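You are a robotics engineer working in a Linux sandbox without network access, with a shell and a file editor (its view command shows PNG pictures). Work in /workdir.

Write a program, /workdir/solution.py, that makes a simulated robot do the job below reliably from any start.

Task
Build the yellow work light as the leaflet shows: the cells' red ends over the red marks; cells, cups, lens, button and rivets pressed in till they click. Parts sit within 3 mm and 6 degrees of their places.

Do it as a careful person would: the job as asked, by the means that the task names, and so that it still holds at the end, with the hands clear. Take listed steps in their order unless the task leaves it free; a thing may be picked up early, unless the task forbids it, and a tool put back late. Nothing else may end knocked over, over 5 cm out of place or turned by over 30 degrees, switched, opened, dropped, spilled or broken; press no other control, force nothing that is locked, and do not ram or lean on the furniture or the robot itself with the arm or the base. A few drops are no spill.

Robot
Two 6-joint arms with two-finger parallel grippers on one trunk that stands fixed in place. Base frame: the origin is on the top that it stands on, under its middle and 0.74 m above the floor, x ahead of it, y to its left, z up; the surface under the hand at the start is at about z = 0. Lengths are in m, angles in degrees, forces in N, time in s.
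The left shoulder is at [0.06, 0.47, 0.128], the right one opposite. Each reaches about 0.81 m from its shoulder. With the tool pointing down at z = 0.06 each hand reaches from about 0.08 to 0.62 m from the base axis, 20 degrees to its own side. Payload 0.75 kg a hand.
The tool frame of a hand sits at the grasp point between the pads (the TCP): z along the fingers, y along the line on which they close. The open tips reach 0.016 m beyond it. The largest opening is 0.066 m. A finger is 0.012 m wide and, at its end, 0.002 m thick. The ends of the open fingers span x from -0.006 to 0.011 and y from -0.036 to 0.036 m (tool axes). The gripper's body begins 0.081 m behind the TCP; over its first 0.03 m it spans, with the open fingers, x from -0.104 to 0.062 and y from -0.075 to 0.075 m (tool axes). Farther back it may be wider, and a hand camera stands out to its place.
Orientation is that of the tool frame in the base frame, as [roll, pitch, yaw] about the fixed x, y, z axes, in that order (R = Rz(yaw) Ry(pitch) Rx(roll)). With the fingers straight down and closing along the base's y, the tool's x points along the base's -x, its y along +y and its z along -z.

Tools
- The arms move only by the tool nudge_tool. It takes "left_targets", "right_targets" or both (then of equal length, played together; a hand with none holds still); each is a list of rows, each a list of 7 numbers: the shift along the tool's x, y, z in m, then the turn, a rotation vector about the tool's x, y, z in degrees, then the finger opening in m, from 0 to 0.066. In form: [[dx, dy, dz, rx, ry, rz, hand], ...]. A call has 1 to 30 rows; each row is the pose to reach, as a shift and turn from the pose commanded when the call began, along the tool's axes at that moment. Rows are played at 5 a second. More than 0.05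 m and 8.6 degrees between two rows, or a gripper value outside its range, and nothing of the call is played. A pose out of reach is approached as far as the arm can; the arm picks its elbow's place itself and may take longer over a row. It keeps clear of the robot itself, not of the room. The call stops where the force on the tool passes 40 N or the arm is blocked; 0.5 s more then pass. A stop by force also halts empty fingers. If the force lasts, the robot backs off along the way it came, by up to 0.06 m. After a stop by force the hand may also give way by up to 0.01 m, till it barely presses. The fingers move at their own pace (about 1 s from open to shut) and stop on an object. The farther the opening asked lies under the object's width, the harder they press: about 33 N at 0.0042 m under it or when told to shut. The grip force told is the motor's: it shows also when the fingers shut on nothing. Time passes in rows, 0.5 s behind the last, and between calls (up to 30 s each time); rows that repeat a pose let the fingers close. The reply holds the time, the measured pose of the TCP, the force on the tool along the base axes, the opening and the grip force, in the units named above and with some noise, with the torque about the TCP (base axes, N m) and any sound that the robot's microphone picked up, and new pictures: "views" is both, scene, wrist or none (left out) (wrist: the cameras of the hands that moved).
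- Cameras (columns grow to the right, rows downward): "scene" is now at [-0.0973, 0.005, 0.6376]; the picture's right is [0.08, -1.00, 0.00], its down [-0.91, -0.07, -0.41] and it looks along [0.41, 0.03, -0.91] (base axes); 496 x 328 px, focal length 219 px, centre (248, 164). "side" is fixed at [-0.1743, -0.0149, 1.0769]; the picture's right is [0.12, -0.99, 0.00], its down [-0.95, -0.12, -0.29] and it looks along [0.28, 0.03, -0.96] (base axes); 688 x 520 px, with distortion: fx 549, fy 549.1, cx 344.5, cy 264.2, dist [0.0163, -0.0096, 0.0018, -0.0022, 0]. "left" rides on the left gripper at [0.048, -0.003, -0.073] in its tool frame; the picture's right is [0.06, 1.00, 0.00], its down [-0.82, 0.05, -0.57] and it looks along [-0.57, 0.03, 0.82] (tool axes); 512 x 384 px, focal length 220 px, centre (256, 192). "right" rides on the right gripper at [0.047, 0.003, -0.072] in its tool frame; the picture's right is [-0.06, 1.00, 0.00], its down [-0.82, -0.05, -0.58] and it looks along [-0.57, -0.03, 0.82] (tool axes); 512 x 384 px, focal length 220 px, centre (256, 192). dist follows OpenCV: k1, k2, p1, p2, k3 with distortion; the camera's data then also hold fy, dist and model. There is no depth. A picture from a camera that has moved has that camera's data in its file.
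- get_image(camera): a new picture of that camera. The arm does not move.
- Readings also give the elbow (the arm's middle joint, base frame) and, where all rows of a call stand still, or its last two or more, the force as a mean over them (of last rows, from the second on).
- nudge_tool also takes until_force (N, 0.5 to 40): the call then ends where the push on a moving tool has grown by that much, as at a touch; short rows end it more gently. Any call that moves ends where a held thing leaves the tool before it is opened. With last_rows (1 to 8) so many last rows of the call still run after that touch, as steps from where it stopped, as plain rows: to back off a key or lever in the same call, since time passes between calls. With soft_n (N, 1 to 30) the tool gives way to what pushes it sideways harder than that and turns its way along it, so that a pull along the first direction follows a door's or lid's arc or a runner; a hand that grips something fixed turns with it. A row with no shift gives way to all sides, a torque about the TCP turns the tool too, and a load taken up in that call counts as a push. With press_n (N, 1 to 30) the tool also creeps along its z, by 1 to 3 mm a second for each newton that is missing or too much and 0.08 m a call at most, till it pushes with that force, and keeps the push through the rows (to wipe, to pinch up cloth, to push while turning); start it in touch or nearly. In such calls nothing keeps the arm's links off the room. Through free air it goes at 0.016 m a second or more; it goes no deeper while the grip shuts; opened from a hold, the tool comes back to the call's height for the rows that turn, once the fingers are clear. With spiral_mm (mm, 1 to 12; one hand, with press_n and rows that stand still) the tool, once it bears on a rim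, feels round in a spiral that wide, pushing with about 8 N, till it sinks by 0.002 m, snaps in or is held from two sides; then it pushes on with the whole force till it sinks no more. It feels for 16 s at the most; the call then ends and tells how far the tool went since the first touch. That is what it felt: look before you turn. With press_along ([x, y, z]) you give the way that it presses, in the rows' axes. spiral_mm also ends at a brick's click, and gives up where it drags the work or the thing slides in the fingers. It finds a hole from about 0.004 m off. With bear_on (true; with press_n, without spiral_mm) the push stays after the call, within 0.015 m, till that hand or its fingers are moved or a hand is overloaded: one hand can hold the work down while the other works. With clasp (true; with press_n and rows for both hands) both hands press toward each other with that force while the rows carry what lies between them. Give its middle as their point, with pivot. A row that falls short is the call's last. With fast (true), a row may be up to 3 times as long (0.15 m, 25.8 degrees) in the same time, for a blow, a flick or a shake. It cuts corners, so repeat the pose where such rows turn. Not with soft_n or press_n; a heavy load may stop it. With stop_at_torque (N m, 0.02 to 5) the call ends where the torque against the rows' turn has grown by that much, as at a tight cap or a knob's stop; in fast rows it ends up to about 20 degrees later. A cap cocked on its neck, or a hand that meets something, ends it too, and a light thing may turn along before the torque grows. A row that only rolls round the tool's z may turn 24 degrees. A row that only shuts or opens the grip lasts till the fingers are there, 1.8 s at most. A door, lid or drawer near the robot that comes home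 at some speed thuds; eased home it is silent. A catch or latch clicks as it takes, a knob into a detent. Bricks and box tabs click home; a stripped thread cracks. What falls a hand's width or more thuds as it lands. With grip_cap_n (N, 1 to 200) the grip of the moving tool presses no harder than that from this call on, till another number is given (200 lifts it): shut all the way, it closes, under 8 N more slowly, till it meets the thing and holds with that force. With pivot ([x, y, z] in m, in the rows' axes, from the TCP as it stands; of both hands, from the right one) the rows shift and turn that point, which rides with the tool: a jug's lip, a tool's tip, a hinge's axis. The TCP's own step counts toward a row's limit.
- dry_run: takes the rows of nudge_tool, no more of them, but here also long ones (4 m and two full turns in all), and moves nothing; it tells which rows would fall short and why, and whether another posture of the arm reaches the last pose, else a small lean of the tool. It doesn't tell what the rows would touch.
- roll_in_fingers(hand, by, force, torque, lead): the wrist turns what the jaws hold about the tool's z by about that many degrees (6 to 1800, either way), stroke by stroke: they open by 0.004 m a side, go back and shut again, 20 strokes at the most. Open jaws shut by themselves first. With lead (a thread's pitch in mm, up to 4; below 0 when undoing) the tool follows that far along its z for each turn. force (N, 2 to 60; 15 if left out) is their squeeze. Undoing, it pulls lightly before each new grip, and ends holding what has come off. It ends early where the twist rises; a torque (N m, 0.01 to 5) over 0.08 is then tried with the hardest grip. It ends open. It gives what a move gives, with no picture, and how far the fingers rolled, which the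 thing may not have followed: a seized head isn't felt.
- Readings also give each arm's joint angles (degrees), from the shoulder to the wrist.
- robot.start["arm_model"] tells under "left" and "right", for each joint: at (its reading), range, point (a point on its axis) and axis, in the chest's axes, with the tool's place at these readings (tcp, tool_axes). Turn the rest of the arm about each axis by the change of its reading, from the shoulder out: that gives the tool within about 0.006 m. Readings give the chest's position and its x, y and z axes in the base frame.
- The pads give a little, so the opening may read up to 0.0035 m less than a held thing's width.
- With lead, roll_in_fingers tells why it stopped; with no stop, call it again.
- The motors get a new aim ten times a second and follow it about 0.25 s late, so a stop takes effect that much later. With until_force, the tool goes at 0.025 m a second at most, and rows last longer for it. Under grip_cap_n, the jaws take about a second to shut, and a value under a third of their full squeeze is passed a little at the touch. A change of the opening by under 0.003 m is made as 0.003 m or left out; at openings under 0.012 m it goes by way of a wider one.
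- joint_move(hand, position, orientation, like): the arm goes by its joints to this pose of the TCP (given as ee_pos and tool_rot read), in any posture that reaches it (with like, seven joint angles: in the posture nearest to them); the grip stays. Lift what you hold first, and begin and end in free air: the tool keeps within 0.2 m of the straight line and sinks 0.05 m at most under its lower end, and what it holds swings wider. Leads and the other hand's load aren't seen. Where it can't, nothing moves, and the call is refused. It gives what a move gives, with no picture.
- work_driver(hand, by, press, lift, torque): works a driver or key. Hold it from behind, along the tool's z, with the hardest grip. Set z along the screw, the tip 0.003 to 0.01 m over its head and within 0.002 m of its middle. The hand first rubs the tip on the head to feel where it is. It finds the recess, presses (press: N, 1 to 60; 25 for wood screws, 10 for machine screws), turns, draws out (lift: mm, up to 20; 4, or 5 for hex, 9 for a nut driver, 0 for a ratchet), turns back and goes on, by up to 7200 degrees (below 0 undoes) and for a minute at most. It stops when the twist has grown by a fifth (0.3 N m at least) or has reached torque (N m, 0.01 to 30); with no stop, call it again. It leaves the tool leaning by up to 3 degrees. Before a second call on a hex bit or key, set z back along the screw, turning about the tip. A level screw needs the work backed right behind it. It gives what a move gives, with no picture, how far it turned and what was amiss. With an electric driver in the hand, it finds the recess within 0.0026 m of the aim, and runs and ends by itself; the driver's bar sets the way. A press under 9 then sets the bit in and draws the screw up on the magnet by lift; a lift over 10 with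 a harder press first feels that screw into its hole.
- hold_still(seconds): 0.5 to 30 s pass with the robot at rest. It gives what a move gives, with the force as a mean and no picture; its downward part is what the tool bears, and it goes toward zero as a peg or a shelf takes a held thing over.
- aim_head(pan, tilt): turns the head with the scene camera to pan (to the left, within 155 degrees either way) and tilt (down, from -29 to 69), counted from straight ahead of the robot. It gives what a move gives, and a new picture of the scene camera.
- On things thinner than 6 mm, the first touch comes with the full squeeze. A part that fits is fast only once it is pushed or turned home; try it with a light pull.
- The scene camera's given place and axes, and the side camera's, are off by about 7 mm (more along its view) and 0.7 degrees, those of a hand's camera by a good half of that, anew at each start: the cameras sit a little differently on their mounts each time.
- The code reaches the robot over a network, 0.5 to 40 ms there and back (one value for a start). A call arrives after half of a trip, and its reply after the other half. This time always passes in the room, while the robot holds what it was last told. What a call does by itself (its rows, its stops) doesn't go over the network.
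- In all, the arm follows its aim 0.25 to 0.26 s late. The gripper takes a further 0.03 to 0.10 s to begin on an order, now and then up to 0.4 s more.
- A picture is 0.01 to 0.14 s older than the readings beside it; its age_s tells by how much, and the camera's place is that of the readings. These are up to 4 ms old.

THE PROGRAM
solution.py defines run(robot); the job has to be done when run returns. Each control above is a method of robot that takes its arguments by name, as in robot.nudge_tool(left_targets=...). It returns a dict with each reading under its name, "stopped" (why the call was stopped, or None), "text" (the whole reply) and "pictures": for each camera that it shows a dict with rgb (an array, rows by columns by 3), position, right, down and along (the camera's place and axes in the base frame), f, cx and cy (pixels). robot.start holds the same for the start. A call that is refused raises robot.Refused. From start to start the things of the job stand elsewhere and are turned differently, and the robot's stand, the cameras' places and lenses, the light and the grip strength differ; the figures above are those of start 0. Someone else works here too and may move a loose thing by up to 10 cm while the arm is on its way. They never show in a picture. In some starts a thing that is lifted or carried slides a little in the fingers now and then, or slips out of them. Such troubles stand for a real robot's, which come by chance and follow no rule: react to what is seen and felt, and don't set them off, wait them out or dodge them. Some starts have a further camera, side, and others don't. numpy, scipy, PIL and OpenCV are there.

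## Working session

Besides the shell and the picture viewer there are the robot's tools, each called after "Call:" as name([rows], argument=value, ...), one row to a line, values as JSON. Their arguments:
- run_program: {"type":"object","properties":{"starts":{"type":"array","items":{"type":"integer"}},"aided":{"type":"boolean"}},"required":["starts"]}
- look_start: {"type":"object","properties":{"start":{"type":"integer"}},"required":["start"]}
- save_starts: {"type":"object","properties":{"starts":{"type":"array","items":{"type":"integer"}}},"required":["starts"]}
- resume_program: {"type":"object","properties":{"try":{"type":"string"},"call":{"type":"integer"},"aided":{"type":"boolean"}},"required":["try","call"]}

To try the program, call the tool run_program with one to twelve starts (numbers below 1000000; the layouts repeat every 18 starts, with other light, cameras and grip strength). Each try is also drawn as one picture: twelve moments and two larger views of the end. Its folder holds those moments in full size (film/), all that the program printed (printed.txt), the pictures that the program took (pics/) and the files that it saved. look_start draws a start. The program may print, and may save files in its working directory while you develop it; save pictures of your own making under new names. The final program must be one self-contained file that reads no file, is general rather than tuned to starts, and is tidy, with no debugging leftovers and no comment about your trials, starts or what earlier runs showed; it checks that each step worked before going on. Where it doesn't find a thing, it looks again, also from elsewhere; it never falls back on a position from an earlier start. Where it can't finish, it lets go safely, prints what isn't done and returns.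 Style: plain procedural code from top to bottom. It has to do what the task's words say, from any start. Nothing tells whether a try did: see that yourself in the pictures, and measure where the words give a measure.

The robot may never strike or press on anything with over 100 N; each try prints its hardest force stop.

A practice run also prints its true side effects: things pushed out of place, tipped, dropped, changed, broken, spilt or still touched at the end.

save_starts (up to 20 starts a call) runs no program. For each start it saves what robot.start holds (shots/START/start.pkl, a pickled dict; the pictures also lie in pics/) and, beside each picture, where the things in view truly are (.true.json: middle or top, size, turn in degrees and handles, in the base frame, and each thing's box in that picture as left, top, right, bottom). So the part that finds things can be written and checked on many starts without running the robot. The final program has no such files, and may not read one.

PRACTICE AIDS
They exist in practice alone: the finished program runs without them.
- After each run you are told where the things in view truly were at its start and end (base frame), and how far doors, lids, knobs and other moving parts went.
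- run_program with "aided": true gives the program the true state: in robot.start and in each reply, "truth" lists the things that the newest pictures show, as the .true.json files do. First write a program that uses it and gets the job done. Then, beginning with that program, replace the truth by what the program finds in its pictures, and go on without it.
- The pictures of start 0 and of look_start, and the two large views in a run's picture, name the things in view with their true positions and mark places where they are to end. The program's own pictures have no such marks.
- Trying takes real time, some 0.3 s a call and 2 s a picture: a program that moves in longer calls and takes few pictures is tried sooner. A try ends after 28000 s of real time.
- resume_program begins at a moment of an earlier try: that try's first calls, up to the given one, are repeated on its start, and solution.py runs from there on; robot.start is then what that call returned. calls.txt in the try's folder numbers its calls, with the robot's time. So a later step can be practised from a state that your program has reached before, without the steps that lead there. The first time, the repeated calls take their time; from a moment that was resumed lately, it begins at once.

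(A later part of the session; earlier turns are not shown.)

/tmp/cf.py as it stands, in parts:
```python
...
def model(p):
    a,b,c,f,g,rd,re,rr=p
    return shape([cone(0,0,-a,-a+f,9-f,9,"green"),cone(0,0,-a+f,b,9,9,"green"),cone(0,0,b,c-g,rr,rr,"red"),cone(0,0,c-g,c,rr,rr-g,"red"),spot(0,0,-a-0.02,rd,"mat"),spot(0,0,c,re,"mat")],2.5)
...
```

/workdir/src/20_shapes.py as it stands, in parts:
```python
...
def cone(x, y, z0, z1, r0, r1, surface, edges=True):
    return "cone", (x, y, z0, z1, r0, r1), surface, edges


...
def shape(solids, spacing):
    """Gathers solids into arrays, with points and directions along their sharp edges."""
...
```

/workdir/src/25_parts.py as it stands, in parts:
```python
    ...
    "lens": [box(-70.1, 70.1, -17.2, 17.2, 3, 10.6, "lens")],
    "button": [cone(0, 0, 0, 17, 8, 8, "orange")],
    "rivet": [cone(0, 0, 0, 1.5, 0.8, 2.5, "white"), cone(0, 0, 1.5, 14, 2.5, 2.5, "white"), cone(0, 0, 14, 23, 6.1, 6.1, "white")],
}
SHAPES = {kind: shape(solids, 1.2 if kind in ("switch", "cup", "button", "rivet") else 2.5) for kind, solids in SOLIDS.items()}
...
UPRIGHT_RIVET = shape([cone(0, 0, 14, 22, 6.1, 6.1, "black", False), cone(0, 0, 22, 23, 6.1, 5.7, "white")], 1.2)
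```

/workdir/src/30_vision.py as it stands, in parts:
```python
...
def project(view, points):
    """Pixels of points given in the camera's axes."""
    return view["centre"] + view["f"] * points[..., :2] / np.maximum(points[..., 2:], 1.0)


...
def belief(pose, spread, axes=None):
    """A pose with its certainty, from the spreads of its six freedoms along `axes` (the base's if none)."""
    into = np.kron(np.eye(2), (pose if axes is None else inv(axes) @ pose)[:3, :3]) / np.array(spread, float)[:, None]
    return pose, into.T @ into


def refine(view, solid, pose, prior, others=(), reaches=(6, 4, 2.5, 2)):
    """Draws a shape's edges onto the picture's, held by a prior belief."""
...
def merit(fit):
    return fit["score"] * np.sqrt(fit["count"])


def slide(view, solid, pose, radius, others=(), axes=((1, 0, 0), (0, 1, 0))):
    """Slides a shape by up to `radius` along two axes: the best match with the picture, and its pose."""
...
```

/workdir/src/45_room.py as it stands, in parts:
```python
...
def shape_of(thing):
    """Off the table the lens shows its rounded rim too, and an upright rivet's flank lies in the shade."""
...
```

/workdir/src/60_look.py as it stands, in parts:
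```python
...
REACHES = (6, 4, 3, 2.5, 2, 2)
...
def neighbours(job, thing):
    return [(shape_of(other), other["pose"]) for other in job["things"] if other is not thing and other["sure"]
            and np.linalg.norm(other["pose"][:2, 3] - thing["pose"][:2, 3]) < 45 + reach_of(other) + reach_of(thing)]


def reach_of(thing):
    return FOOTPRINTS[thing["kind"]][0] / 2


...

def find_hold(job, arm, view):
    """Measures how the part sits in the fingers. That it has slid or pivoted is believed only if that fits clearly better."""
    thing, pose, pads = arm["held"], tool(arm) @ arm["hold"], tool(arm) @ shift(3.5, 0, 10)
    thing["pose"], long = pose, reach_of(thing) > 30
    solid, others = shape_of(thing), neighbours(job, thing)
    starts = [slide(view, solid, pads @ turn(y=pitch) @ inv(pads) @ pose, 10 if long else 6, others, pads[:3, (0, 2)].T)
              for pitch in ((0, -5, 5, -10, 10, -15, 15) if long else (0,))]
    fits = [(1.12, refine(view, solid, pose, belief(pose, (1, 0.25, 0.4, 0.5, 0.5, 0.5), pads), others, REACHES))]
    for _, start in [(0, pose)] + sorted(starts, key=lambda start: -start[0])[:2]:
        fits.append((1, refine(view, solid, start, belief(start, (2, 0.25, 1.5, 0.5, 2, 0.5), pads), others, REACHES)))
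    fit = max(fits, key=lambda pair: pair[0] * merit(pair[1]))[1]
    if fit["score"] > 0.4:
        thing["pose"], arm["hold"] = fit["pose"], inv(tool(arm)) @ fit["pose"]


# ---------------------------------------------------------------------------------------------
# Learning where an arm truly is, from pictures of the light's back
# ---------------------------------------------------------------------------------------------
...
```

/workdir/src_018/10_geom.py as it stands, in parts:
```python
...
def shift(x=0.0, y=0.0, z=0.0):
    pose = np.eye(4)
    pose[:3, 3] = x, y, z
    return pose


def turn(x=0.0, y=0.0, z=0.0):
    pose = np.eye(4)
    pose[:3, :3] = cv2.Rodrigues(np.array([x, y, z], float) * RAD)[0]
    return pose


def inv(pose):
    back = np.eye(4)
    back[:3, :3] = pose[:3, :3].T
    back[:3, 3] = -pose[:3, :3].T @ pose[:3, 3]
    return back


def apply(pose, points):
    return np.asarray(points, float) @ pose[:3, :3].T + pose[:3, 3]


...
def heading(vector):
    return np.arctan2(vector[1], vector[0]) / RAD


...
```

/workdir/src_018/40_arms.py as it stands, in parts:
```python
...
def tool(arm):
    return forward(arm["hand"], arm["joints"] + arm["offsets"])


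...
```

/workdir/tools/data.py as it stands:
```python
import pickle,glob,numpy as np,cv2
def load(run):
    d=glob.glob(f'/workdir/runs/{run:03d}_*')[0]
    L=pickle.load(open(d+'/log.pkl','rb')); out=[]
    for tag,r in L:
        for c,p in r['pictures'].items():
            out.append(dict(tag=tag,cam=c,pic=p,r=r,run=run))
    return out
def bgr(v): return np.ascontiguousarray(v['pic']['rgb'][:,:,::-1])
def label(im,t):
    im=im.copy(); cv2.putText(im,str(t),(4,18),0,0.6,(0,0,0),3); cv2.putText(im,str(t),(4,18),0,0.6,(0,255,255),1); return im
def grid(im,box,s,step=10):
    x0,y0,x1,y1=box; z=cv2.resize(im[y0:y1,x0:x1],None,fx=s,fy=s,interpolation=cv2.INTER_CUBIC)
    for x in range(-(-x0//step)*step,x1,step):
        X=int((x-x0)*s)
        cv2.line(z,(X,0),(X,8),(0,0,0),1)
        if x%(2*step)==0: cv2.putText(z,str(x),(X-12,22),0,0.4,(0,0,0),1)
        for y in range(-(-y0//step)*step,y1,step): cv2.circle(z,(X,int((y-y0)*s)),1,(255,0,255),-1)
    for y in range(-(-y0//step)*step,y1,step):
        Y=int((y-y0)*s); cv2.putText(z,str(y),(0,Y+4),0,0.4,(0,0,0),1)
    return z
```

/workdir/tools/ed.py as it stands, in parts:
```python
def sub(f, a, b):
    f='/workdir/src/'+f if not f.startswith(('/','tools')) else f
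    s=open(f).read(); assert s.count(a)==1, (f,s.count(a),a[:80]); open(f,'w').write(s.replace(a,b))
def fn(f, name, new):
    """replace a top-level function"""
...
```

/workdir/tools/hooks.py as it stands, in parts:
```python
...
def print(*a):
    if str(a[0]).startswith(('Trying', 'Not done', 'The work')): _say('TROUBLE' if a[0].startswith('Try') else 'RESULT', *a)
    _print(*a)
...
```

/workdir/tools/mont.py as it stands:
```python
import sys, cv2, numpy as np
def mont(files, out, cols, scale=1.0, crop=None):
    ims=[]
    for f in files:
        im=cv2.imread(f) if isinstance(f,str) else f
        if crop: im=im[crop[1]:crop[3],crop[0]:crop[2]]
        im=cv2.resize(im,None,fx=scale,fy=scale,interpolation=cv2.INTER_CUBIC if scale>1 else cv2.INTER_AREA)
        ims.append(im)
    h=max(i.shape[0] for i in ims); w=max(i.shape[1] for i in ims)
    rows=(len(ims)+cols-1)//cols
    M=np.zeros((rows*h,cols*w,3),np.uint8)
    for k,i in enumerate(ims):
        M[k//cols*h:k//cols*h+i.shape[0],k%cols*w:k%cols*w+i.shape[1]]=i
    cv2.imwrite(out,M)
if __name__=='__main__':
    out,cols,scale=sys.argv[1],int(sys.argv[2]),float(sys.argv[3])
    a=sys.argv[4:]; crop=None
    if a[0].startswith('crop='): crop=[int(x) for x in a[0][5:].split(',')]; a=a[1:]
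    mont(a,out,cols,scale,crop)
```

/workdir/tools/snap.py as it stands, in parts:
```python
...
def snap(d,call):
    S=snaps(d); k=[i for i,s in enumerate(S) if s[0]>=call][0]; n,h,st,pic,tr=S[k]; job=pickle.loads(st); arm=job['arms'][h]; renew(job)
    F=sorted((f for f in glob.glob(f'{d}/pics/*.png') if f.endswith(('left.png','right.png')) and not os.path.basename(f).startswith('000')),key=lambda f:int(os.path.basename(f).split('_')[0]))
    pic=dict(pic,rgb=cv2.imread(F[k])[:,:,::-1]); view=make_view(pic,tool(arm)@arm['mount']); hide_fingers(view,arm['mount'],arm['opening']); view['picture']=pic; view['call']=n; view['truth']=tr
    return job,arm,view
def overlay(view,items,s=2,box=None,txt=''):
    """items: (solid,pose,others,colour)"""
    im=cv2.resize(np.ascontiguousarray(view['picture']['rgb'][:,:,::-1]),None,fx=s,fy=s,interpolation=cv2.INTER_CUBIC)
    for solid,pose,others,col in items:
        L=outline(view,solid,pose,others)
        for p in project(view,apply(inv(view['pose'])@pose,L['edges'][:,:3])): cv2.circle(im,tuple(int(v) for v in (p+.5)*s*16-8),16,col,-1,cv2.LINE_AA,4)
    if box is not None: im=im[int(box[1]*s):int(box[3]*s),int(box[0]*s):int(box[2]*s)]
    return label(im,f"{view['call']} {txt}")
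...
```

```bash
cd /workdir && export OMP_NUM_THREADS=1; (for k in lens front strip; do echo $k; python3 tools/holds.py 18 $k; done) > /tmp/o1 & (for k in switch button cup rivet; do echo $k; python3 tools/holds.py 18 $k; done) > /tmp/o2; wait; cat /tmp/o1 /tmp/o2 | sed 's/vs old //g; s/-0°/0°/g; s/-0.0/0/g; s/0\.0/0/g'
```

```text
lens
44 | 408(-1.1 -0.2 0°) 413(0.2 -0.3 0°)
45 | 623(-2.9 1.9 0°) 628(0.2 -0.5 0°) 644(-0.2 -0.4 1°) | 702(-1.1 3.2 -1°) 707(0.4 0.2 0°) 721(-1.1 -0.2 -1°)
46 | 398(-1.0 0.2 0°) 403(0.1 -0.1 0°)
47 | 410(-0.4 0.2 1°) 415(-1.3 0 0°)
48 
49 | 40(-1.3 0 0°) 43(-0.1 0.1 0°)*-0.1 -2.1 1°*
50 | 338(-0.8 4.8 -2°)*1.5 1.8 -1°* 343(0.3 -5.2 3°)
51 | 394(-1.0 1.9 0°) 399(0.2 -0.4 0°) 414(0 -0.2 0°)
52 | 380(0.8 1.8 -1°) 385(0 0 0°) 399(0 0 0°)
53 | 528(-0.8 0 0°)*1.6 -0.2 0°* 533(-1.5 -0.3 1°)
54 
55 | 339(-1.2 2.1 0°) 344(-1.2 -2.4 1°)
front
44 | 380(-0.3 0 0°) 385(-0.7 0.1 0°)
45 | 592(-0.2 0.4 0°) 598(-0.8 0.2 0°)
46 | 368(0.2 0.1 0°) 373(0 0.1 0°)
47 | 378(-0.2 0.2 0°) 384(0.4 0.2 0°)
48 
49 
50 | 308(0.1 0.1 0°) 314(0 0 0°)
51 | 361(-0.6 -0.1 0°) 367(-0.3 0 0°)
52 | 346(-0.2 0.1 0°) 351(0 0 0°)
53 | 495(-0.3 0.1 0°) 501(0.2 0 0°)
54 
55 | 308(0.1 0 0°) 313(0 0 0°)
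strip
44 | 241(0.2 0.4 0°) 247(0 3.6 0°)
45 | 457(-0.1 0.5 0°) 462(-0.1 0.1 0°)
46 | 211(-0.1 0.2 0°) 217(-0.1 0.1 0°) 226(0 0 0°)
47 | 216(-0.2 -0.1 0°) 222(0 0 0°)
48 | 39(-0.1 -0.1 0°) | 60(-0.3 0 0°) 63(0 3.6 0°)
49 
50 | 168(0.1 0.2 0°) 173(-0.1 0 0°)
51 | 213(0.3 0.1 0°) 218(0 0 0°) 226(-0.1 0 0°)
52 | 198(-0.2 0.1 0°) 203(0 -0.1 0°)
53 | 305(0.2 0.3 0°) 311(0 -0.1 0°) 322(0 0 0°)
54 | 180(-0.4 -0.2 0°) 185(0 -0.2 0°)
55 | 166(0.1 0.1 0°) 172(0 -0.1 0°)
switch
44 | 218(-0.1 0.4 0°) 223(-0.1 0.2 0°)
45 | 431(-0.1 0.1 0°) 437(0 0.1 0°)
46 | 186(-0.2 0.5 0°) 191(0 0.3 0°)
47 | 190(-0.5 2.2 0°) 195(-0.1 -0.1 0°)*-0.7 1.2 1°*
48 
49 
50 | 140(-0.3 0.2 0°) 145(-0.1 -0.1 0°)
51 | 186(0 0 0°) 191(0 0.1 0°)
52 | 172(-0.2 0.3 0°) 177(0 0 0°)
53 | 280(0.1 0.1 0°) 285(0.1 0.1 0°)
54 | 152(0 0.3 0°) 157(-0.1 0.3 0°)
55 | 140(-0.6 0.2 0°) 145(-0.1 0.1 0°)
button
44 | 440(-1.1 3.2 -1°)*-1.2 2.1 1°* 446(2.2 -3.7 -1°)*0.9 -1.4 -1°* 461(0.1 0 0°)*0.8 -1.1 -1°*
45 | 747(-1.8 2.8 -1°)*-1.8 2.8 -1°* 753(0 0 0°)*-1.2 2.2 -1°*
46 | 426(-0.7 5.2 -1°)*-1.5 4.4 0°* 431(1.1 -2.7 0°)*-0.6 1.0 1°*
47 | 444(-2.4 4.2 -1°)*-2.7 4.1 -1°* 449(0.9 -1.7 0°)*-1.0 1.8 0°*
48 
49 
50 | 367(-1.3 3.6 0°)*-1.1 3.6 0°* 373(0.6 0.1 0°)*-1.9 3.2 0°* 384(-1.4 2.2 0°)*-3.3 5.4 0°* 398(-0.7 1.1 0°)*-3.9 6.5 0°* 408(-0.1 0 0°)*-3.8 6.4 0°* 420(0 0 0°)*-3.8 6.3 0°* 432(0 0 0°)*-3.8 6.3 0°*
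51 | 441(0 0 0°) 447(1.0 1.1 -1°)
52 | 435(-2.2 3.5 -1°)*-0.8 3.7 -1°* 440(-0.3 0 0°)*-1.7 2.8 0°*
53 | 558(-0.1 0.5 -1°) 564(-0.1 0 0°)
54 
55 | 373(-1.2 3.0 -2°)*-0.8 1.2 1°* 378(0.9 -1.5 0°)
cup
44 | 267(0.2 0.1 0°) 272(0 0 0°) | 293(0.4 0.5 1°) 298F(0 0 0°) | 321(0 0.2 0°) 326F(0 0 0°) | 349(0 0.1 0°) 354(-0.1 0 0°)
45 | 480(-0.1 0.1 0°) 485(0.1 0 0°) | 507(-0.1 0.1 0°) 512(4.9 -6.1 0°)*5.1 -6.3 0°* | 534(-0.1 0.1 0°) 540F(0 0 0°) | 562(-0.1 0.1 0°) 568(-0.2 0 0°)
46 | 248(0.1 0.2 0°) 254(0 0 0°) | 278(0.2 0.2 0°) 283F(0 0 0°) | 309(-0.1 0.1 0°) 314(4.7 -5.8 0°)*4.7 -5.8 0°* | 341(0.1 0.1 0°) 346(4.4 -4.1 0°)*2.2 -3.4 2°*
47 | 44(-0.1 0.2 0°) 46(-0.1 0.1 0°) | 243(-0.1 0.1 0°) 248(0.1 0 0°) | 271(-0.1 0.2 0°) 276(4.5 -4.9 0°)*1.8 -4.8 0°* 290F(0 0 0°)*2.3 -4.7 1°* | 316(0.3 0.1 0°) 321(0 0.1 0°) | 344(-0.5 0.8 1°) 350F(0 0 0°)
48 
49 
50 | 195(0.1 -0.1 0°) 200(0 0 0°) | 225(0.1 0 0°) 230F(0 0 0°) | 252(0.5 0.1 0°) 257(0.1 0 0°) | 280(-0.1 0.1 0°) 285F(0 0 0°)
51 | 246(-0.2 0.2 0°) 251(1.9 -2.9 0°)*2.1 -2.9 0°* | 279(-0.1 0.2 0°) 285F(0 0 0°) | 306(-0.1 0.1 0°) 311(0.2 0.1 0°) | 332(-0.3 0.2 0°) 337F(0 0 0°)
52 | 222(-0.4 0.2 0°) 227(4.3 -5.7 0°)*4.1 -5.7 0°* | 249(-0.1 0.1 0°) 255F(0 0 0°) | 278(-0.2 0.2 0°) 283(4.2 -5.8 0°)*2.1 -6.2 1°* | 308(0 0.1 0°) 313(-0.1 0 0°)
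53 | 342(-0.5 0.2 0°) 347(2.3 -2.6 -1°)*2.5 -2.8 -2°* | 372(-0.3 0.3 0°) 377F(0 0 0°) | 402(0.3 0 0°) 407(5.0 -6.1 0°)*4.9 -6.1 0°* 424(0 0 0°)*4.9 -6.2 -1°* | 463(0 0.4 0°) 469F(0 0 0°)
54 | 206(-0.1 0.2 0°) 212F(0 0 0°)*-2.1 0.3 1°* | 236(0.1 0 0°) 241F(0 0 0°)*-2.6 0.1 1°* | 273(-0.2 0.3 0°) 278(4.5 -5.7 0°)*4.7 -6.1 0°*
55 | 194(-0.2 0 0°) 199(0 -0.1 0°) | 225(0.1 0.2 0°) 230(0 0 0°) | 253(0 0.3 0°) 258(1.8 2.1 0°)*1.9 2.0 0°* | 279(-0.2 0.2 0°) 284(3.7 -4.8 0°)*2.0 -3.0 1°*
rivet
44 | 42(-0.7 2.5 0°)*-0.7 1.8 0°* 44(0.1 0 0°)*-0.6 1.9 0°* | 499(-1.3 1.3 0°)*-1.0 1.3 0°* 505(-0.3 0 0°)*-0.7 1.4 0°* | 541(-0.4 0 0°) 547(0.6 -0.5 1°) | 583(-0.4 0 0°) 589(0.7 -1.1 0°) | 623(0.2 0 0°) 631(0.1 0 0°)
45 | 776(-2.1 2.9 0°)*-1.2 2.6 0°* 779(0 0 0°)*-1.0 2.6 0°* | 801(0.1 0 0°) 807(0.2 0 0°) 816(0.1 0 0°) | 848(0 0 0°) 853F(0 0 0°) 862F(0 0 0°) | 897(-0.6 0.6 0°) 903(0.2 0 0°) | 932(-0.1 0 0°) 937F(0 0 0°)
46 | 461(-1.1 2.0 0°)*-0.6 1.6 -1°* 467(0.1 0 0°)*-0.8 1.5 -1°* | 501(0.4 0 0°) 507(-0.3 0 0°) 518(0 0 0°) | 554(-1.5 2.0 0°)*-0.7 1.7 -1°* 559(0.4 0 0°)*-0.7 1.5 -1°* | 591(0.3 0.1 0°) 596(0 0 0°) 607(0 0 0°)
47 | 66(-0.5 -0.1 0°) 68(0 0.1 0°) | 475(-0.1 0 0°) 479(-0.1 0 0°) | 500(-0.9 1.3 0°)*-0.4 1.0 0°* 506(0.4 0 0°)*-0.4 0.9 0°* | 538(-0.9 1.2 0°)*-0.6 1.0 0°* 544(0.4 0 0°) 553(0.3 0 0°) | 582(-2.0 3.4 1°)*-2.4 3.0 1°* 587(0.2 0 0°)*-1.7 2.8 1°* | 617(-0.6 1.3 0°)*-0.6 0.9 0°* 622(0.1 0 0°)
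48 
49 
50 | 475(0.4 0 0°) 481(0.7 1.1 0°) 490(-0.1 0.2 0°) | 524(-0.7 1.8 1°) 526(0 0 0°) | 546(0.7 0.1 0°) 552(-0.3 0 0°) 563(0 0 0°) | 594(-0.7 1.5 0°)*-0.8 1.2 0°* 600(0.1 0 0°)*-0.6 1.1 0°* 610(0 0.6 -1°)*-0.6 1.2 0°* | 642(0.3 0 0°) 648(-0.2 0 0°)
51 | 40(-0.2 0 0°) 43(0.2 0 0°) | 476(-1.2 1.9 0°)*-1.1 1.8 0°* 482(0.8 0.1 0°)*-0.7 1.9 0°* 492(0.1 0 0°)*-0.7 2.1 0°* | 541(0 0 0°) 543(-0.6 1.4 0°) | 566(-1.2 2.9 0°)*-0.9 2.4 -1°* 572F(0 0 0°)*-1.0 2.3 -1°* 581F(0 0 0°)*-1.0 2.3 -1°* | 617(-1.2 2.4 0°)*-1.4 2.2 0°* 624(0.2 -0.2 0°)*-1.0 2.0 0°* 633(0 0 0°)*-1.0 2.0 1°* | 745(0.5 0.1 0°) 747(-1.6 1.6 1°) | 769(-1.1 3.7 0°)*-2.0 3.3 0°* 775(0.8 0.1 0°)*-1.4 3.6 0°* 784(0 0 0°)*-1.4 3.3 0°*
52 | 44(-0.1 0 0°) 46(-0.1 0 0°) | 466(-0.9 2.1 0°)*-1.3 2.0 0°* 474(0 0 0°)*-1.0 1.7 1°* | 509(1.1 0.1 0°) 517(-0.2 0 0°) | 548(-2.2 4.0 0°)*-1.6 4.1 0°* 554(0.5 0 0°)*-1.6 4.0 0°* 562(0 0 0°)*-1.6 3.9 0°* | 595(0.7 0.1 0°) 601(-0.9 -0.1 0°) 612(0 0 0°) 625(-0.6 2.9 0°)*-1.1 2.3 0°* 634(0 0 0°)*-1.1 2.0 1°* 645(1.7 -0.5 1°)*-0.8 1.5 1°* 655(0 0 0°)*-1.0 1.7 1°* | 703(-1.7 2.4 1°)*-0.7 1.8 -1°* 710(0.5 0 0°)*-0.6 1.3 0°*
53 | 592(-0.5 0 0°) 598(0.1 0 0°) | 632(-0.4 0 0°) 638(1.4 -2.0 1°)*0.8 -1.5 0°* | 670(-0.2 0 0°) 673(0.1 0.1 0°) | 692(-1.5 1.4 1°)*-0.7 1.1 0°* 698(0.4 0 0°)*-0.5 1.0 0°* | 734(-1.1 2.6 0°)*-0.8 2.2 -1°* 740(0.8 -0.8 1°)*-0.6 1.4 0°* 751(0.1 0 0°)*-0.5 0.9 0°*
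54 
55 | 401(0.1 0.1 0°) 407(0 0 0°) | 434(-0.2 0 0°) 439(0 0 0°) | 472(-0.7 1.9 0°)*-1.1 1.7 0°* 478(0.2 0 0°)*-0.8 1.7 0°* | 509(-0.1 0 0°) 515(-0.2 0 0°)
```

```bash
cd /workdir && cat > tools/holdset.py <<'EOF'
# collects the hold views of a kind with the hold as predicted at the pick
import sys,re
exec(open('/workdir/tools/snap.py').read().split("if __name__")[0])
def holdset(runs,kind,maxn=2):
    D=[]
    for run in runs:
      for d in sorted(glob.glob(f'/workdir/runs/{run:03d}_start*')):
        st=int(d.split('start')[1]); n=0; cur=None; calls=[]
        for l in open(d+'/trace.txt').read().split('\n'):
            if ' plan ' in l: cur=l.split(' plan ')[1].split()[0]
            if ' grip ' in l: n=0
            if '  hold ' in l and cur==kind:
                if n<maxn: calls.append((int(l.split()[0]),n))
                n+=1
        for c,n in calls:
            job,arm,view=snap(d,c)
            if arm['held']['kind']!=kind: continue
            if n==0: h=arm['hold']
            arm['held']['pose']=tool(arm)@h
            view['rgb']=view['rgb'][:260].copy(); view['features']=view['features'][:260].copy(); view['open']=view['open'][:260].copy()
            D.append(dict(st=st,c=c,n=n,view=view,T=tool(arm),pose=tool(arm)@h,hold=h,others=neighbours(job,arm['held']),opening=arm['opening']))
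    return D
def sheet(D,solid,w=34,cols=6):
    ims=[]
    for e in D:
        S=solid(e); p=project(e['view'],apply(inv(e['view']['pose'])@e['pose'],(S['low']+S['high'])/2))
        ims.append(overlay(e['view'],[(S,e.get('fit',e['pose']),e['others'],(0,0,255))],130/w,(int(p[0]-w),int(max(p[1]-w,0)),int(p[0]+w),int(max(p[1]-w,0)+2*w)),str(e['st'])))
    mont(ims,'/workdir/v/a.png',cols)
EOF
cat > /tmp/s1.py <<'EOF'
exec(open('/workdir/tools/holdset.py').read())
for kind in ('button','rivet','lens','cup'):
    D=holdset((17,18) if kind!='cup' else (18,),kind); pickle.dump(D,open(f'/workdir/v/hold_{kind}.pkl','wb')); print(kind,len(D))
EOF
OMP_NUM_THREADS=1 python3 /tmp/s1.py; ls -la v/*.pkl
cat > /tmp/s2.py <<'EOF'
exec(open('/workdir/tools/holdset.py').read())
B=pickle.load(open('/workdir/v/hold_button.pkl','rb'))[8:20]; R=pickle.load(open('/workdir/v/hold_rivet.pkl','rb'))[60:84]
for e in B: e['k']='button'
for e in R: e['k']='rivet'
sheet(B+R,lambda e: shape_of({'kind':e['k'],'pose':e['pose']}))
EOF
python3 /tmp/s2.py
```

```text
button 30
rivet 148
lens 38
cup 80
-rw-r--r-- 1 agent agent 133167858 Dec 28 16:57 v/hold_button.pkl
-rw-r--r-- 1 agent agent 352812277 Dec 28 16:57 v/hold_cup.pkl
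-rw-r--r-- 1 agent agent 168947019 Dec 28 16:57 v/hold_lens.pkl
-rw-r--r-- 1 agent agent 654697573 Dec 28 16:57 v/hold_rivet.pkl
```

View /workdir/v/a.png

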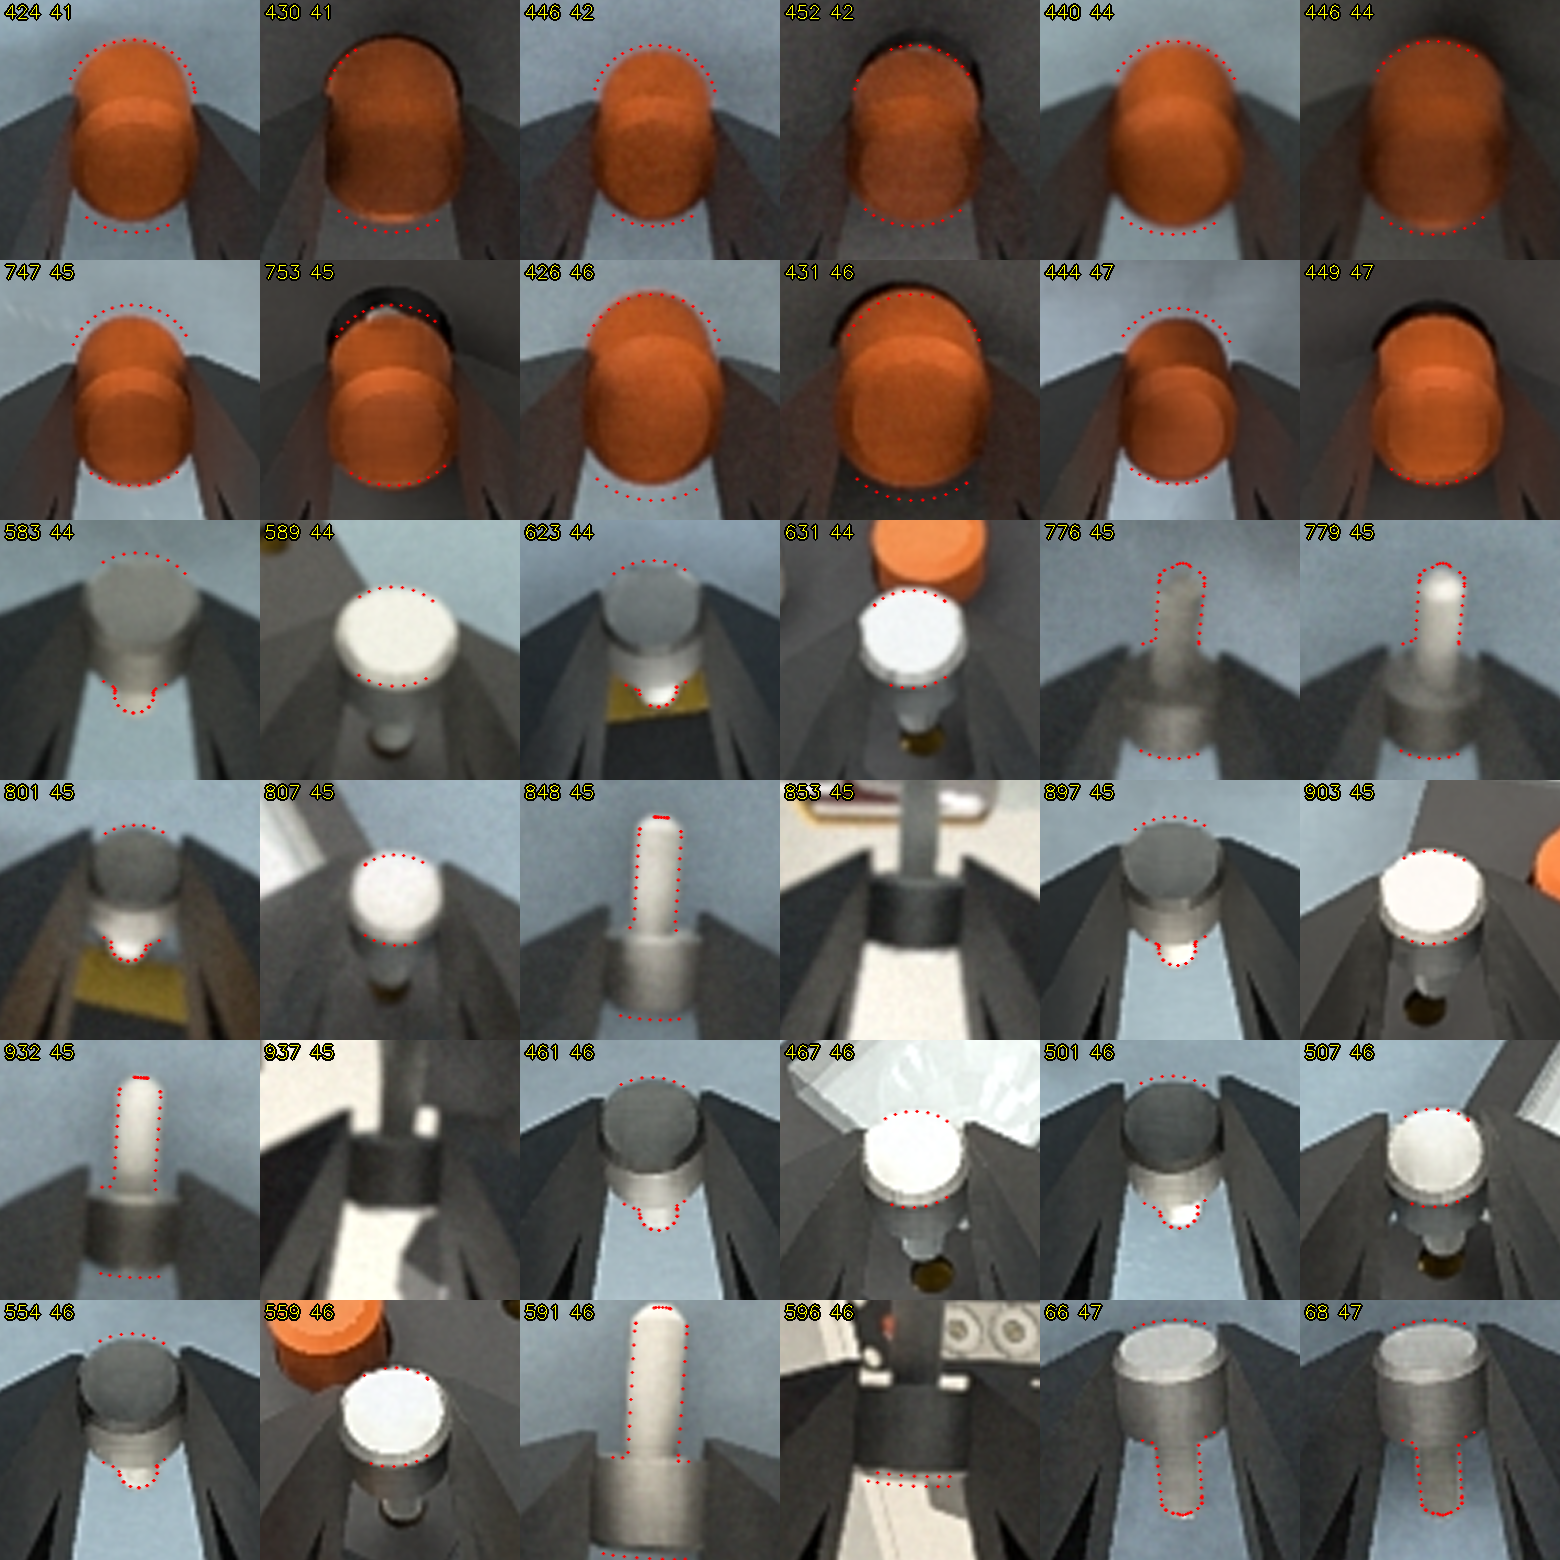

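```bash
cd /workdir && cat > /tmp/pf.py <<'EOF'
exec(open('/workdir/tools/holdset.py').read())
def ev(D,S,spread=(1.0,0.25,0.15,0.3,0.2,0.3),out=None):
    R=[]
    for e in D:
        f=refine(e['view'],S,e['pose'],belief(e['pose'],spread,e['T']),e['others'],(5,3,2.5,2)); e['fit']=f['pose']
        if 'lines' not in f: continue
        w=f['lines']['weight']*(f['weight']>0.02)
        R.append(((w*np.exp(-(f['miss']/0.8)**2)).sum()/f['lines']['weight'].sum(),*(inv(e['T'])@f['pose']-e['hold'])[:3,3]))
    R=np.array(R)
    if out is not None: print(out,len(R),'score %.3f'%R[:,0].mean(),'median',np.median(R[:,1:],0),'mad',1.5*np.median(abs(R[:,1:]-np.median(R[:,1:],0)),0),flush=True)
    return R[:,0].mean()
def opt(D,model,p,free,steps=(0.4,0.2)):
    p=np.array(p,float); best=ev(D,model(p),out=p)
    for step in steps:
        for k in free:
            for s in (1,-1):
                while True:
                    q=p.copy(); q[k]+=s*step
                    if q[k]<0.05: break
                    v=ev(D,model(q))
                    if v>best+0.002: p,best=q,v
                    else: break
        ev(D,model(p),out=p)
    ev(D,model(p),(2,0.25,1.5,0.5,2,0.5),out='loose')
    return p
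EOF
cat > /tmp/pb.py <<'EOF'
exec(open('/tmp/pf.py').read())
D=pickle.load(open('/workdir/v/hold_button.pkl','rb'))
m=lambda p: shape([cone(0,0,0,p[3],p[0],p[0],"orange"),cone(0,0,p[3],p[4]-p[2],p[1],p[1],"orange"),cone(0,0,p[4]-p[2],p[4],p[1],p[1]-p[2],"orange")],1.2)
ev(D,SHAPES['button'],out='old')
p=opt(D,m,(7.5,8,1,11,17),(0,2,4,1))
ev(D,m(p)); sheet(D,lambda e:m(p))
EOF
cat > /tmp/pr.py <<'EOF'
exec(open('/tmp/pf.py').read())
D=pickle.load(open('/workdir/v/hold_rivet.pkl','rb'))[40:]
L=[e for e in D if e['pose'][2,2]<0.7]; U=[e for e in D if e['pose'][2,2]>0.7 and e['hold'][2,2]<-0.2]
m=lambda p: shape([cone(0,0,0,1.5,0.8,p[3],"white"),cone(0,0,1.5,p[4],p[3],p[3],"white"),cone(0,0,p[4],p[2]-p[1],p[0],p[0],"white"),cone(0,0,p[2]-p[1],p[2],p[0],p[0]-p[1],"white")],1.2)
ev(L,SHAPES['rivet'],out='old'); opt(L,m,(6,0.9,23,2.5,14),(1,2,0,3,4),(0.3,0.15))
m=lambda p: shape([cone(0,0,14,p[2]-p[1],p[0],p[0],"black",False),cone(0,0,p[2]-p[1],p[2],p[0],p[0]-p[1],"white")],1.2)
ev(U,UPRIGHT_RIVET,out='old up'); opt(U,m,(6,0.9,23),(1,2,0),(0.3,0.15))
EOF
export OMP_NUM_THREADS=1; python3 /tmp/pb.py > /tmp/o1 & python3 /tmp/pr.py; wait; cat /tmp/o1
```

```text
old 65 score 0.657 median [ 0.01 -0.01  0.  ] mad [0.38 0.06 0.01]
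[ 6.   0.9 23.   2.5 14. ] 65 score 0.751 median [ 0.17 -0.01  0.  ] mad [0.28 0.06 0.01]
[ 6.   0.9 23.   2.5 13.7] 65 score 0.754 median [ 0.19 -0.01  0.  ] mad [0.29 0.06 0.01]
[ 6.   0.9 23.   2.5 13.7] 65 score 0.754 median [ 0.19 -0.01  0.  ] mad [0.29 0.06 0.01]
loose 65 score 0.787 median [ 0.17 -0.01  0.07] mad [0.3  0.06 0.38]
old up 41 score 0.777 median [0.15 0.   0.  ] mad [0.24 0.02 0.  ]
[ 6.   0.9 23. ] 39 score 0.649 median [ 0.26 -0.    0.  ] mad [0.19 0.01 0.  ]
[ 6.   0.3 24.5] 38 score 0.734 median [-0.82 -0.   -0.01] mad [0.34 0.02 0.  ]
[ 6.    0.15 23.9 ] 40 score 0.832 median [-0.46  0.   -0.  ] mad [0.34 0.02 0.  ]
loose 40 score 0.899 median [-0.44  0.   -0.11] mad [0.27 0.02 0.06]
old 30 score 0.519 median [0.06 0.   0.  ] mad [0.38 0.01 0.  ]
[ 7.5  8.   1.  11.  17. ] 30 score 0.690 median [0.11 0.01 0.  ] mad [0.91 0.03 0.01]
[ 7.1  8.   1.  11.  17. ] 30 score 0.714 median [ 0.31  0.01 -0.  ] mad [1.   0.03 0.02]
[ 7.1  8.   1.  11.  17. ] 30 score 0.714 median [ 0.31  0.01 -0.  ] mad [1.   0.03 0.02]
loose 30 score 0.833 median [ 0.63  0.   -0.22] mad [0.52 0.04 0.68]
```

View /workdir/v/a.png

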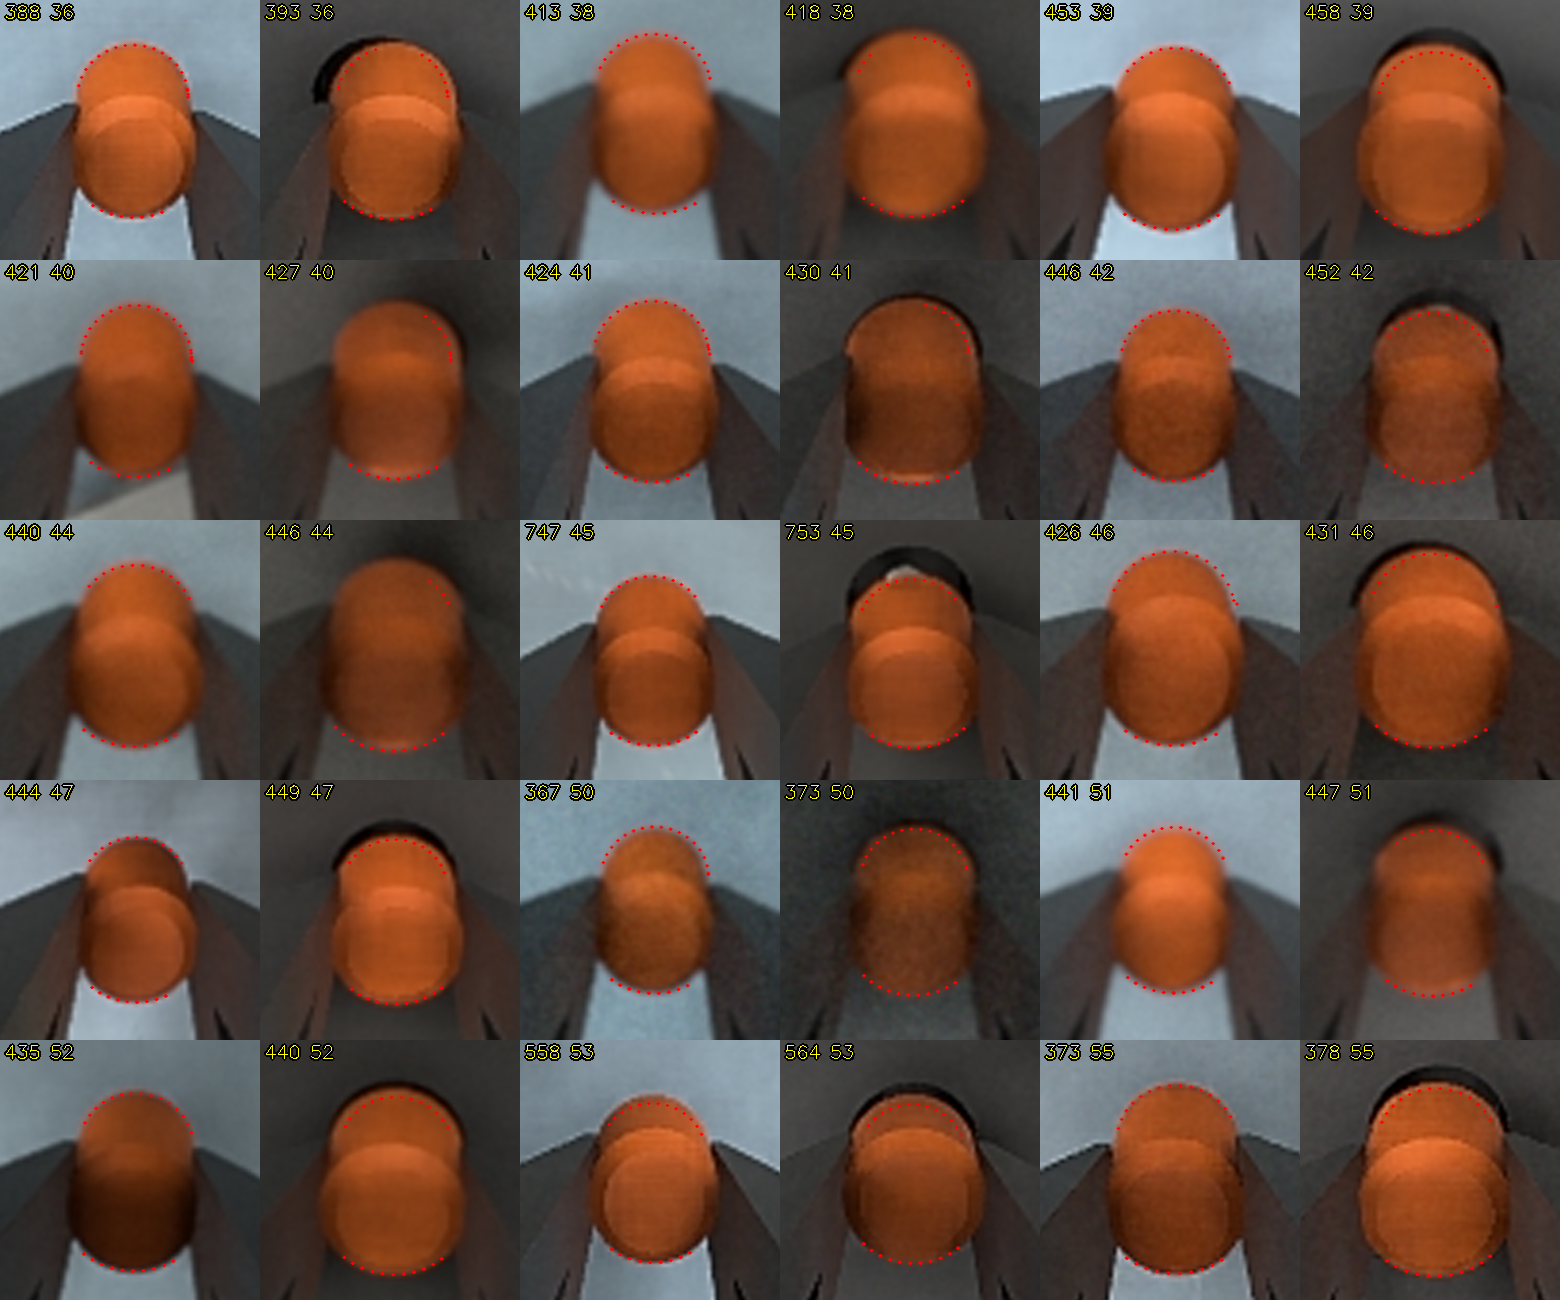

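```bash
cd /workdir && cat > /tmp/e4.py <<'EOF'
exec(open('/workdir/tools/ed.py').read())
sub('25_parts.py','''[cone(0, 0, 0, 17, 8, 8, "orange")],''','''[cone(0, 0, 0, 11, 7.2, 7.2, "orange"), cone(0, 0, 11, 16, 8, 8, "orange"), cone(0, 0, 16, 17, 8, 7, "orange")],''')
sub('25_parts.py','''cone(0, 0, 1.5, 14, 2.5, 2.5, "white"), cone(0, 0, 14, 23, 6.1, 6.1, "white")],''','''cone(0, 0, 1.5, 14, 2.5, 2.5, "white"),
              cone(0, 0, 14, 22.1, 6, 6, "white"), cone(0, 0, 22.1, 23, 6, 5.1, "white")],''')
fn('60_look.py','find_hold','''
def find_hold(job, arm, view):
    """Measures how the part sits in the fingers. That it has slid or pivoted is believed only if that fits clearly better."""
    thing, pose, pads = arm["held"], tool(arm) @ arm["hold"], tool(arm) @ shift(3.5, 0, 10)
    thing["pose"], long = pose, reach_of(thing) > 30
    solid, others = shape_of(thing), neighbours(job, thing)
    axes = pads @ turn(y=heading(-pads[2, (2, 0)]))
    starts = [slide(view, solid, pads @ turn(y=pitch) @ inv(pads) @ pose, 10 if long else 6, others, axes[:3, (0, 2)].T * [[long], [1]])
              for pitch in ((0, -5, 5, -10, 10, -15, 15) if long else (0,))]
    fits = [(1.12, refine(view, solid, pose, belief(pose, (0.5 + 0.5 * long, 0.25, 0.4, 0.5, 0.5, 0.5), axes), others, REACHES))]
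    spread = (2, 0.25, 1.5, 0.5, 2, 0.5) if long else (0.4, 0.25, 1.5, 0.5, 0.5, 0.5)
    for _, start in [(0, pose)] + sorted(starts, key=lambda start: -start[0])[:2]:
        fits.append((1, refine(view, solid, start, belief(start, spread, axes), others, REACHES)))
    fit = max(fits, key=lambda pair: pair[0] * merit(pair[1]))[1]
    if fit["score"] > 0.45:
        thing["pose"], arm["hold"] = fit["pose"], inv(tool(arm)) @ fit["pose"]
''')
EOF
python3 /tmp/e4.py
export OMP_NUM_THREADS=1; (for k in cup switch button; do echo $k; python3 tools/holds.py 18 $k; done) > /tmp/o1 & (for k in rivet; do echo $k; python3 tools/holds.py 18 $k; done) > /tmp/o2; wait; cat /tmp/o1 /tmp/o2 | sed 's/\*vs old [^*]*\*//g; s/ -*0°//g; s/-0.0/0/g; s/0\.0/0/g'
```

```text
cup
44 | 267(0.2 0.1) 272(0 0) | 293(0.5 0.4) 298F(0 0) | 321(0 0.2) 326F(0 0) | 349(0 0.1) 354(-0.1 0)
45 | 480(-0.1 0.1) 485(0 0) | 507(-0.1 0.1) 512F(0 0) | 534(-0.1 0.1) 540F(0 0) | 562(-0.1 0.1) 568(-0.1 0)
46 | 248(0.1 0.2) 254F(0 0) | 278(0.2 0.3) 283F(0 0) | 309(0 0.1) 314F(0 0) | 341(0.1 0.1) 346F(0 0)
47 | 44(-0.1 0.2) 46(0 0.1) | 243(-0.1 0.1) 248F(0 0) | 271(-0.1 0.2) 276F(0 0) 290F(0 0) | 316(0.3 0.2) 321F(0 0) | 344(-0.3 0.8) 350F(0 0)
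48 
49 
50 | 195(0.1 0) 200(0 0) | 225(0.1 0.1) 230F(0 0) | 252(0.4 0.2) 257(0.1 0) | 280(-0.1 0.1) 285F(0 0)
51 | 246(-0.2 0.2) 251F(0 0) | 279(-0.1 0.2) 285F(0 0) | 306(-0.1 0.1) 311(0.1 0.1) | 332(-0.3 0.2) 337F(0 0)
52 | 222(-0.3 0.1) 227F(0 0) | 249(-0.1 0.1) 255F(0 0) | 278(-0.2 0.2) 283F(0 0) | 308(0 0.1) 313F(0 0)
53 | 342(-0.5 0.2) 347(-0.1 0.1) | 372(-0.3 0.3) 377F(0 0) | 402(0.3 0.1) 407F(0 0) 424F(0 0) | 463(0 0.4) 469F(0 0)
54 | 206(-0.1 0.1) 212F(0 0) | 236(0.1 0) 241F(0 0) | 273(-0.1 0.2) 278F(0 0)
55 | 194(-0.2 0) 199(0 -0.1) | 225(0.1 0.3) 230(0 0) | 253(0 0.3) 258F(0 0) | 279(-0.2 0.2) 284(-0.1 0)
switch
44 | 218(0 0.3) 223(0 0.3)
45 | 431(-0.1 0.1) 437(0 0.1)
46 | 186(-0.4 1.0) 191(0 0.1)
47 | 190(-0.3 1.7) 195(-0.1 -0.1)
48 
49 
50 | 140(-0.3 0.2) 145(-0.2 -0.1)
51 | 186(0 0) 191(0 0.1)
52 | 172(-0.1 0.3) 177(0 0)
53 | 280(0.1 0.1) 285(0.1 0.1)
54 | 152(0 0.3) 157(-0.1 0.3)
55 | 140(-0.6 0.2) 145(-0.1 0.1)
button
44 | 440(0.3 0.1) 446(-0.3 -0.1) 461(0 0)
45 | 747(-0.5 -0.1) 753(-0.3 -0.1)
46 | 426(0.3 1.8) 431(-0.3 -0.1)
47 | 444(-0.3 -0.1) 449(-0.2 -0.1)
48 
49 
50 | 367(-0.1 2.3) 373(-0.3 -0.1) 384(-0.1 0) 398(-0.1 0) 408(-0.1 0) 420(0 0) 432(0 0)
51 | 441(-0.1 2.6) 447(-0.5 -0.2)
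52 | 435(-0.6 -0.2) 440(0.1 -0.9)
53 | 558(0.2 -0.9) 564(-0.1 -0.1)
54 
55 | 373(-0.1 -0.1) 378(0.1 -0.7)
rivet
44 | 42(0.3 0.2) 44(0.1 0.1) | 499(-0.1 0) 505(-0.8 0.3) | 541(0.1 0) 547(0 -0.1) | 583(-0.4 -0.1) 589(0.1 0.1) | 623(0.1 0.1) 631(0.1 0.1)
45 | 776(-0.6 -0.2) 779(-0.1 0.1) | 801(0.2 0.1) 807(0.3 -0.2) 816(0 0) | 848(0 0) 853F(0 0) 862F(0 0) | 897(0 0) 903(0 0) | 932(-0.1 0) 937F(0 0)
46 | 461(0.3 0) 467(-0.1 -0.1) | 501(0.1 0.1) 507(0 0) 518(0 0) | 554(0 0) 559(0 0) | 591(0.3 0.1) 596(0 0) 607(0 0)
47 | 66(0 -0.8) 68(0.2 0) | 475(0.3 0.1) 479(0 0) | 500(0.2 0) 506(0 0) | 538(0 0) 544(0.1 0.1) 553(0.2 0.2) | 582(0.1 0.1) 587(0 0) | 617(0.3 0.1) 622(-0.1 -0.1)
48 
49 
50 | 475F(0 0) 481(0.1 0) 490(0 0) | 524(-0.1 0) 526(0 0.1) | 546F(0 0) 552(0.3 0.1) 563(0 0) | 594(0.3 0.1) 600(-0.1 -0.1) 610(-0.1 -0.1) | 642(0.2 0.1) 648(-0.1 0)
51 | 40(0.1 0) 43(-0.1 0) | 476(-0.1 0) 482(0.4 0.2) 492(0 0) | 541(0 0) 543(0 0) | 566(0.2 0) 572F(0 0) 581F(0 0) | 617(0 0) 624(0 0) 633(0 0) | 745(0.4 0.1) 747(0 0.1) | 769(0.6 0.2) 775(0.4 0.2) 784(0 0)
52 | 44(0.1 0) 46(0 -0.1) | 466(0.2 0.1) 474(-0.1 0) | 509(0.8 0.3) 517(0 0) | 548(0 0) 554(0 0) 562(0 0) | 595(0.3 0.2) 601(-0.4 -0.3) 612(-0.1 -0.1) 625(0.5 0.3) 634(0.1 0.1) 645(2.0 -0.9) 655(0 0) | 703(0.2 0.1) 710(0 0)
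53 | 592(0 0) 598(-0.2 -0.2) | 632(0.2 0) 638(-0.2 -0.2) | 670(0.2 0) 673(0.1 0) | 692(-0.2 0) 698(-0.1 0) | 734(0.4 0.1) 740(0.1 0.1) 751(0.1 0.1)
54 
55 | 401(0.1 0) 407(0.1 0) | 434(-0.1 -0.1) 439(0 0) | 472(0.3 0.1) 478(0.1 0) | 509(-0.2 0) 515(-0.1 -0.1)
```

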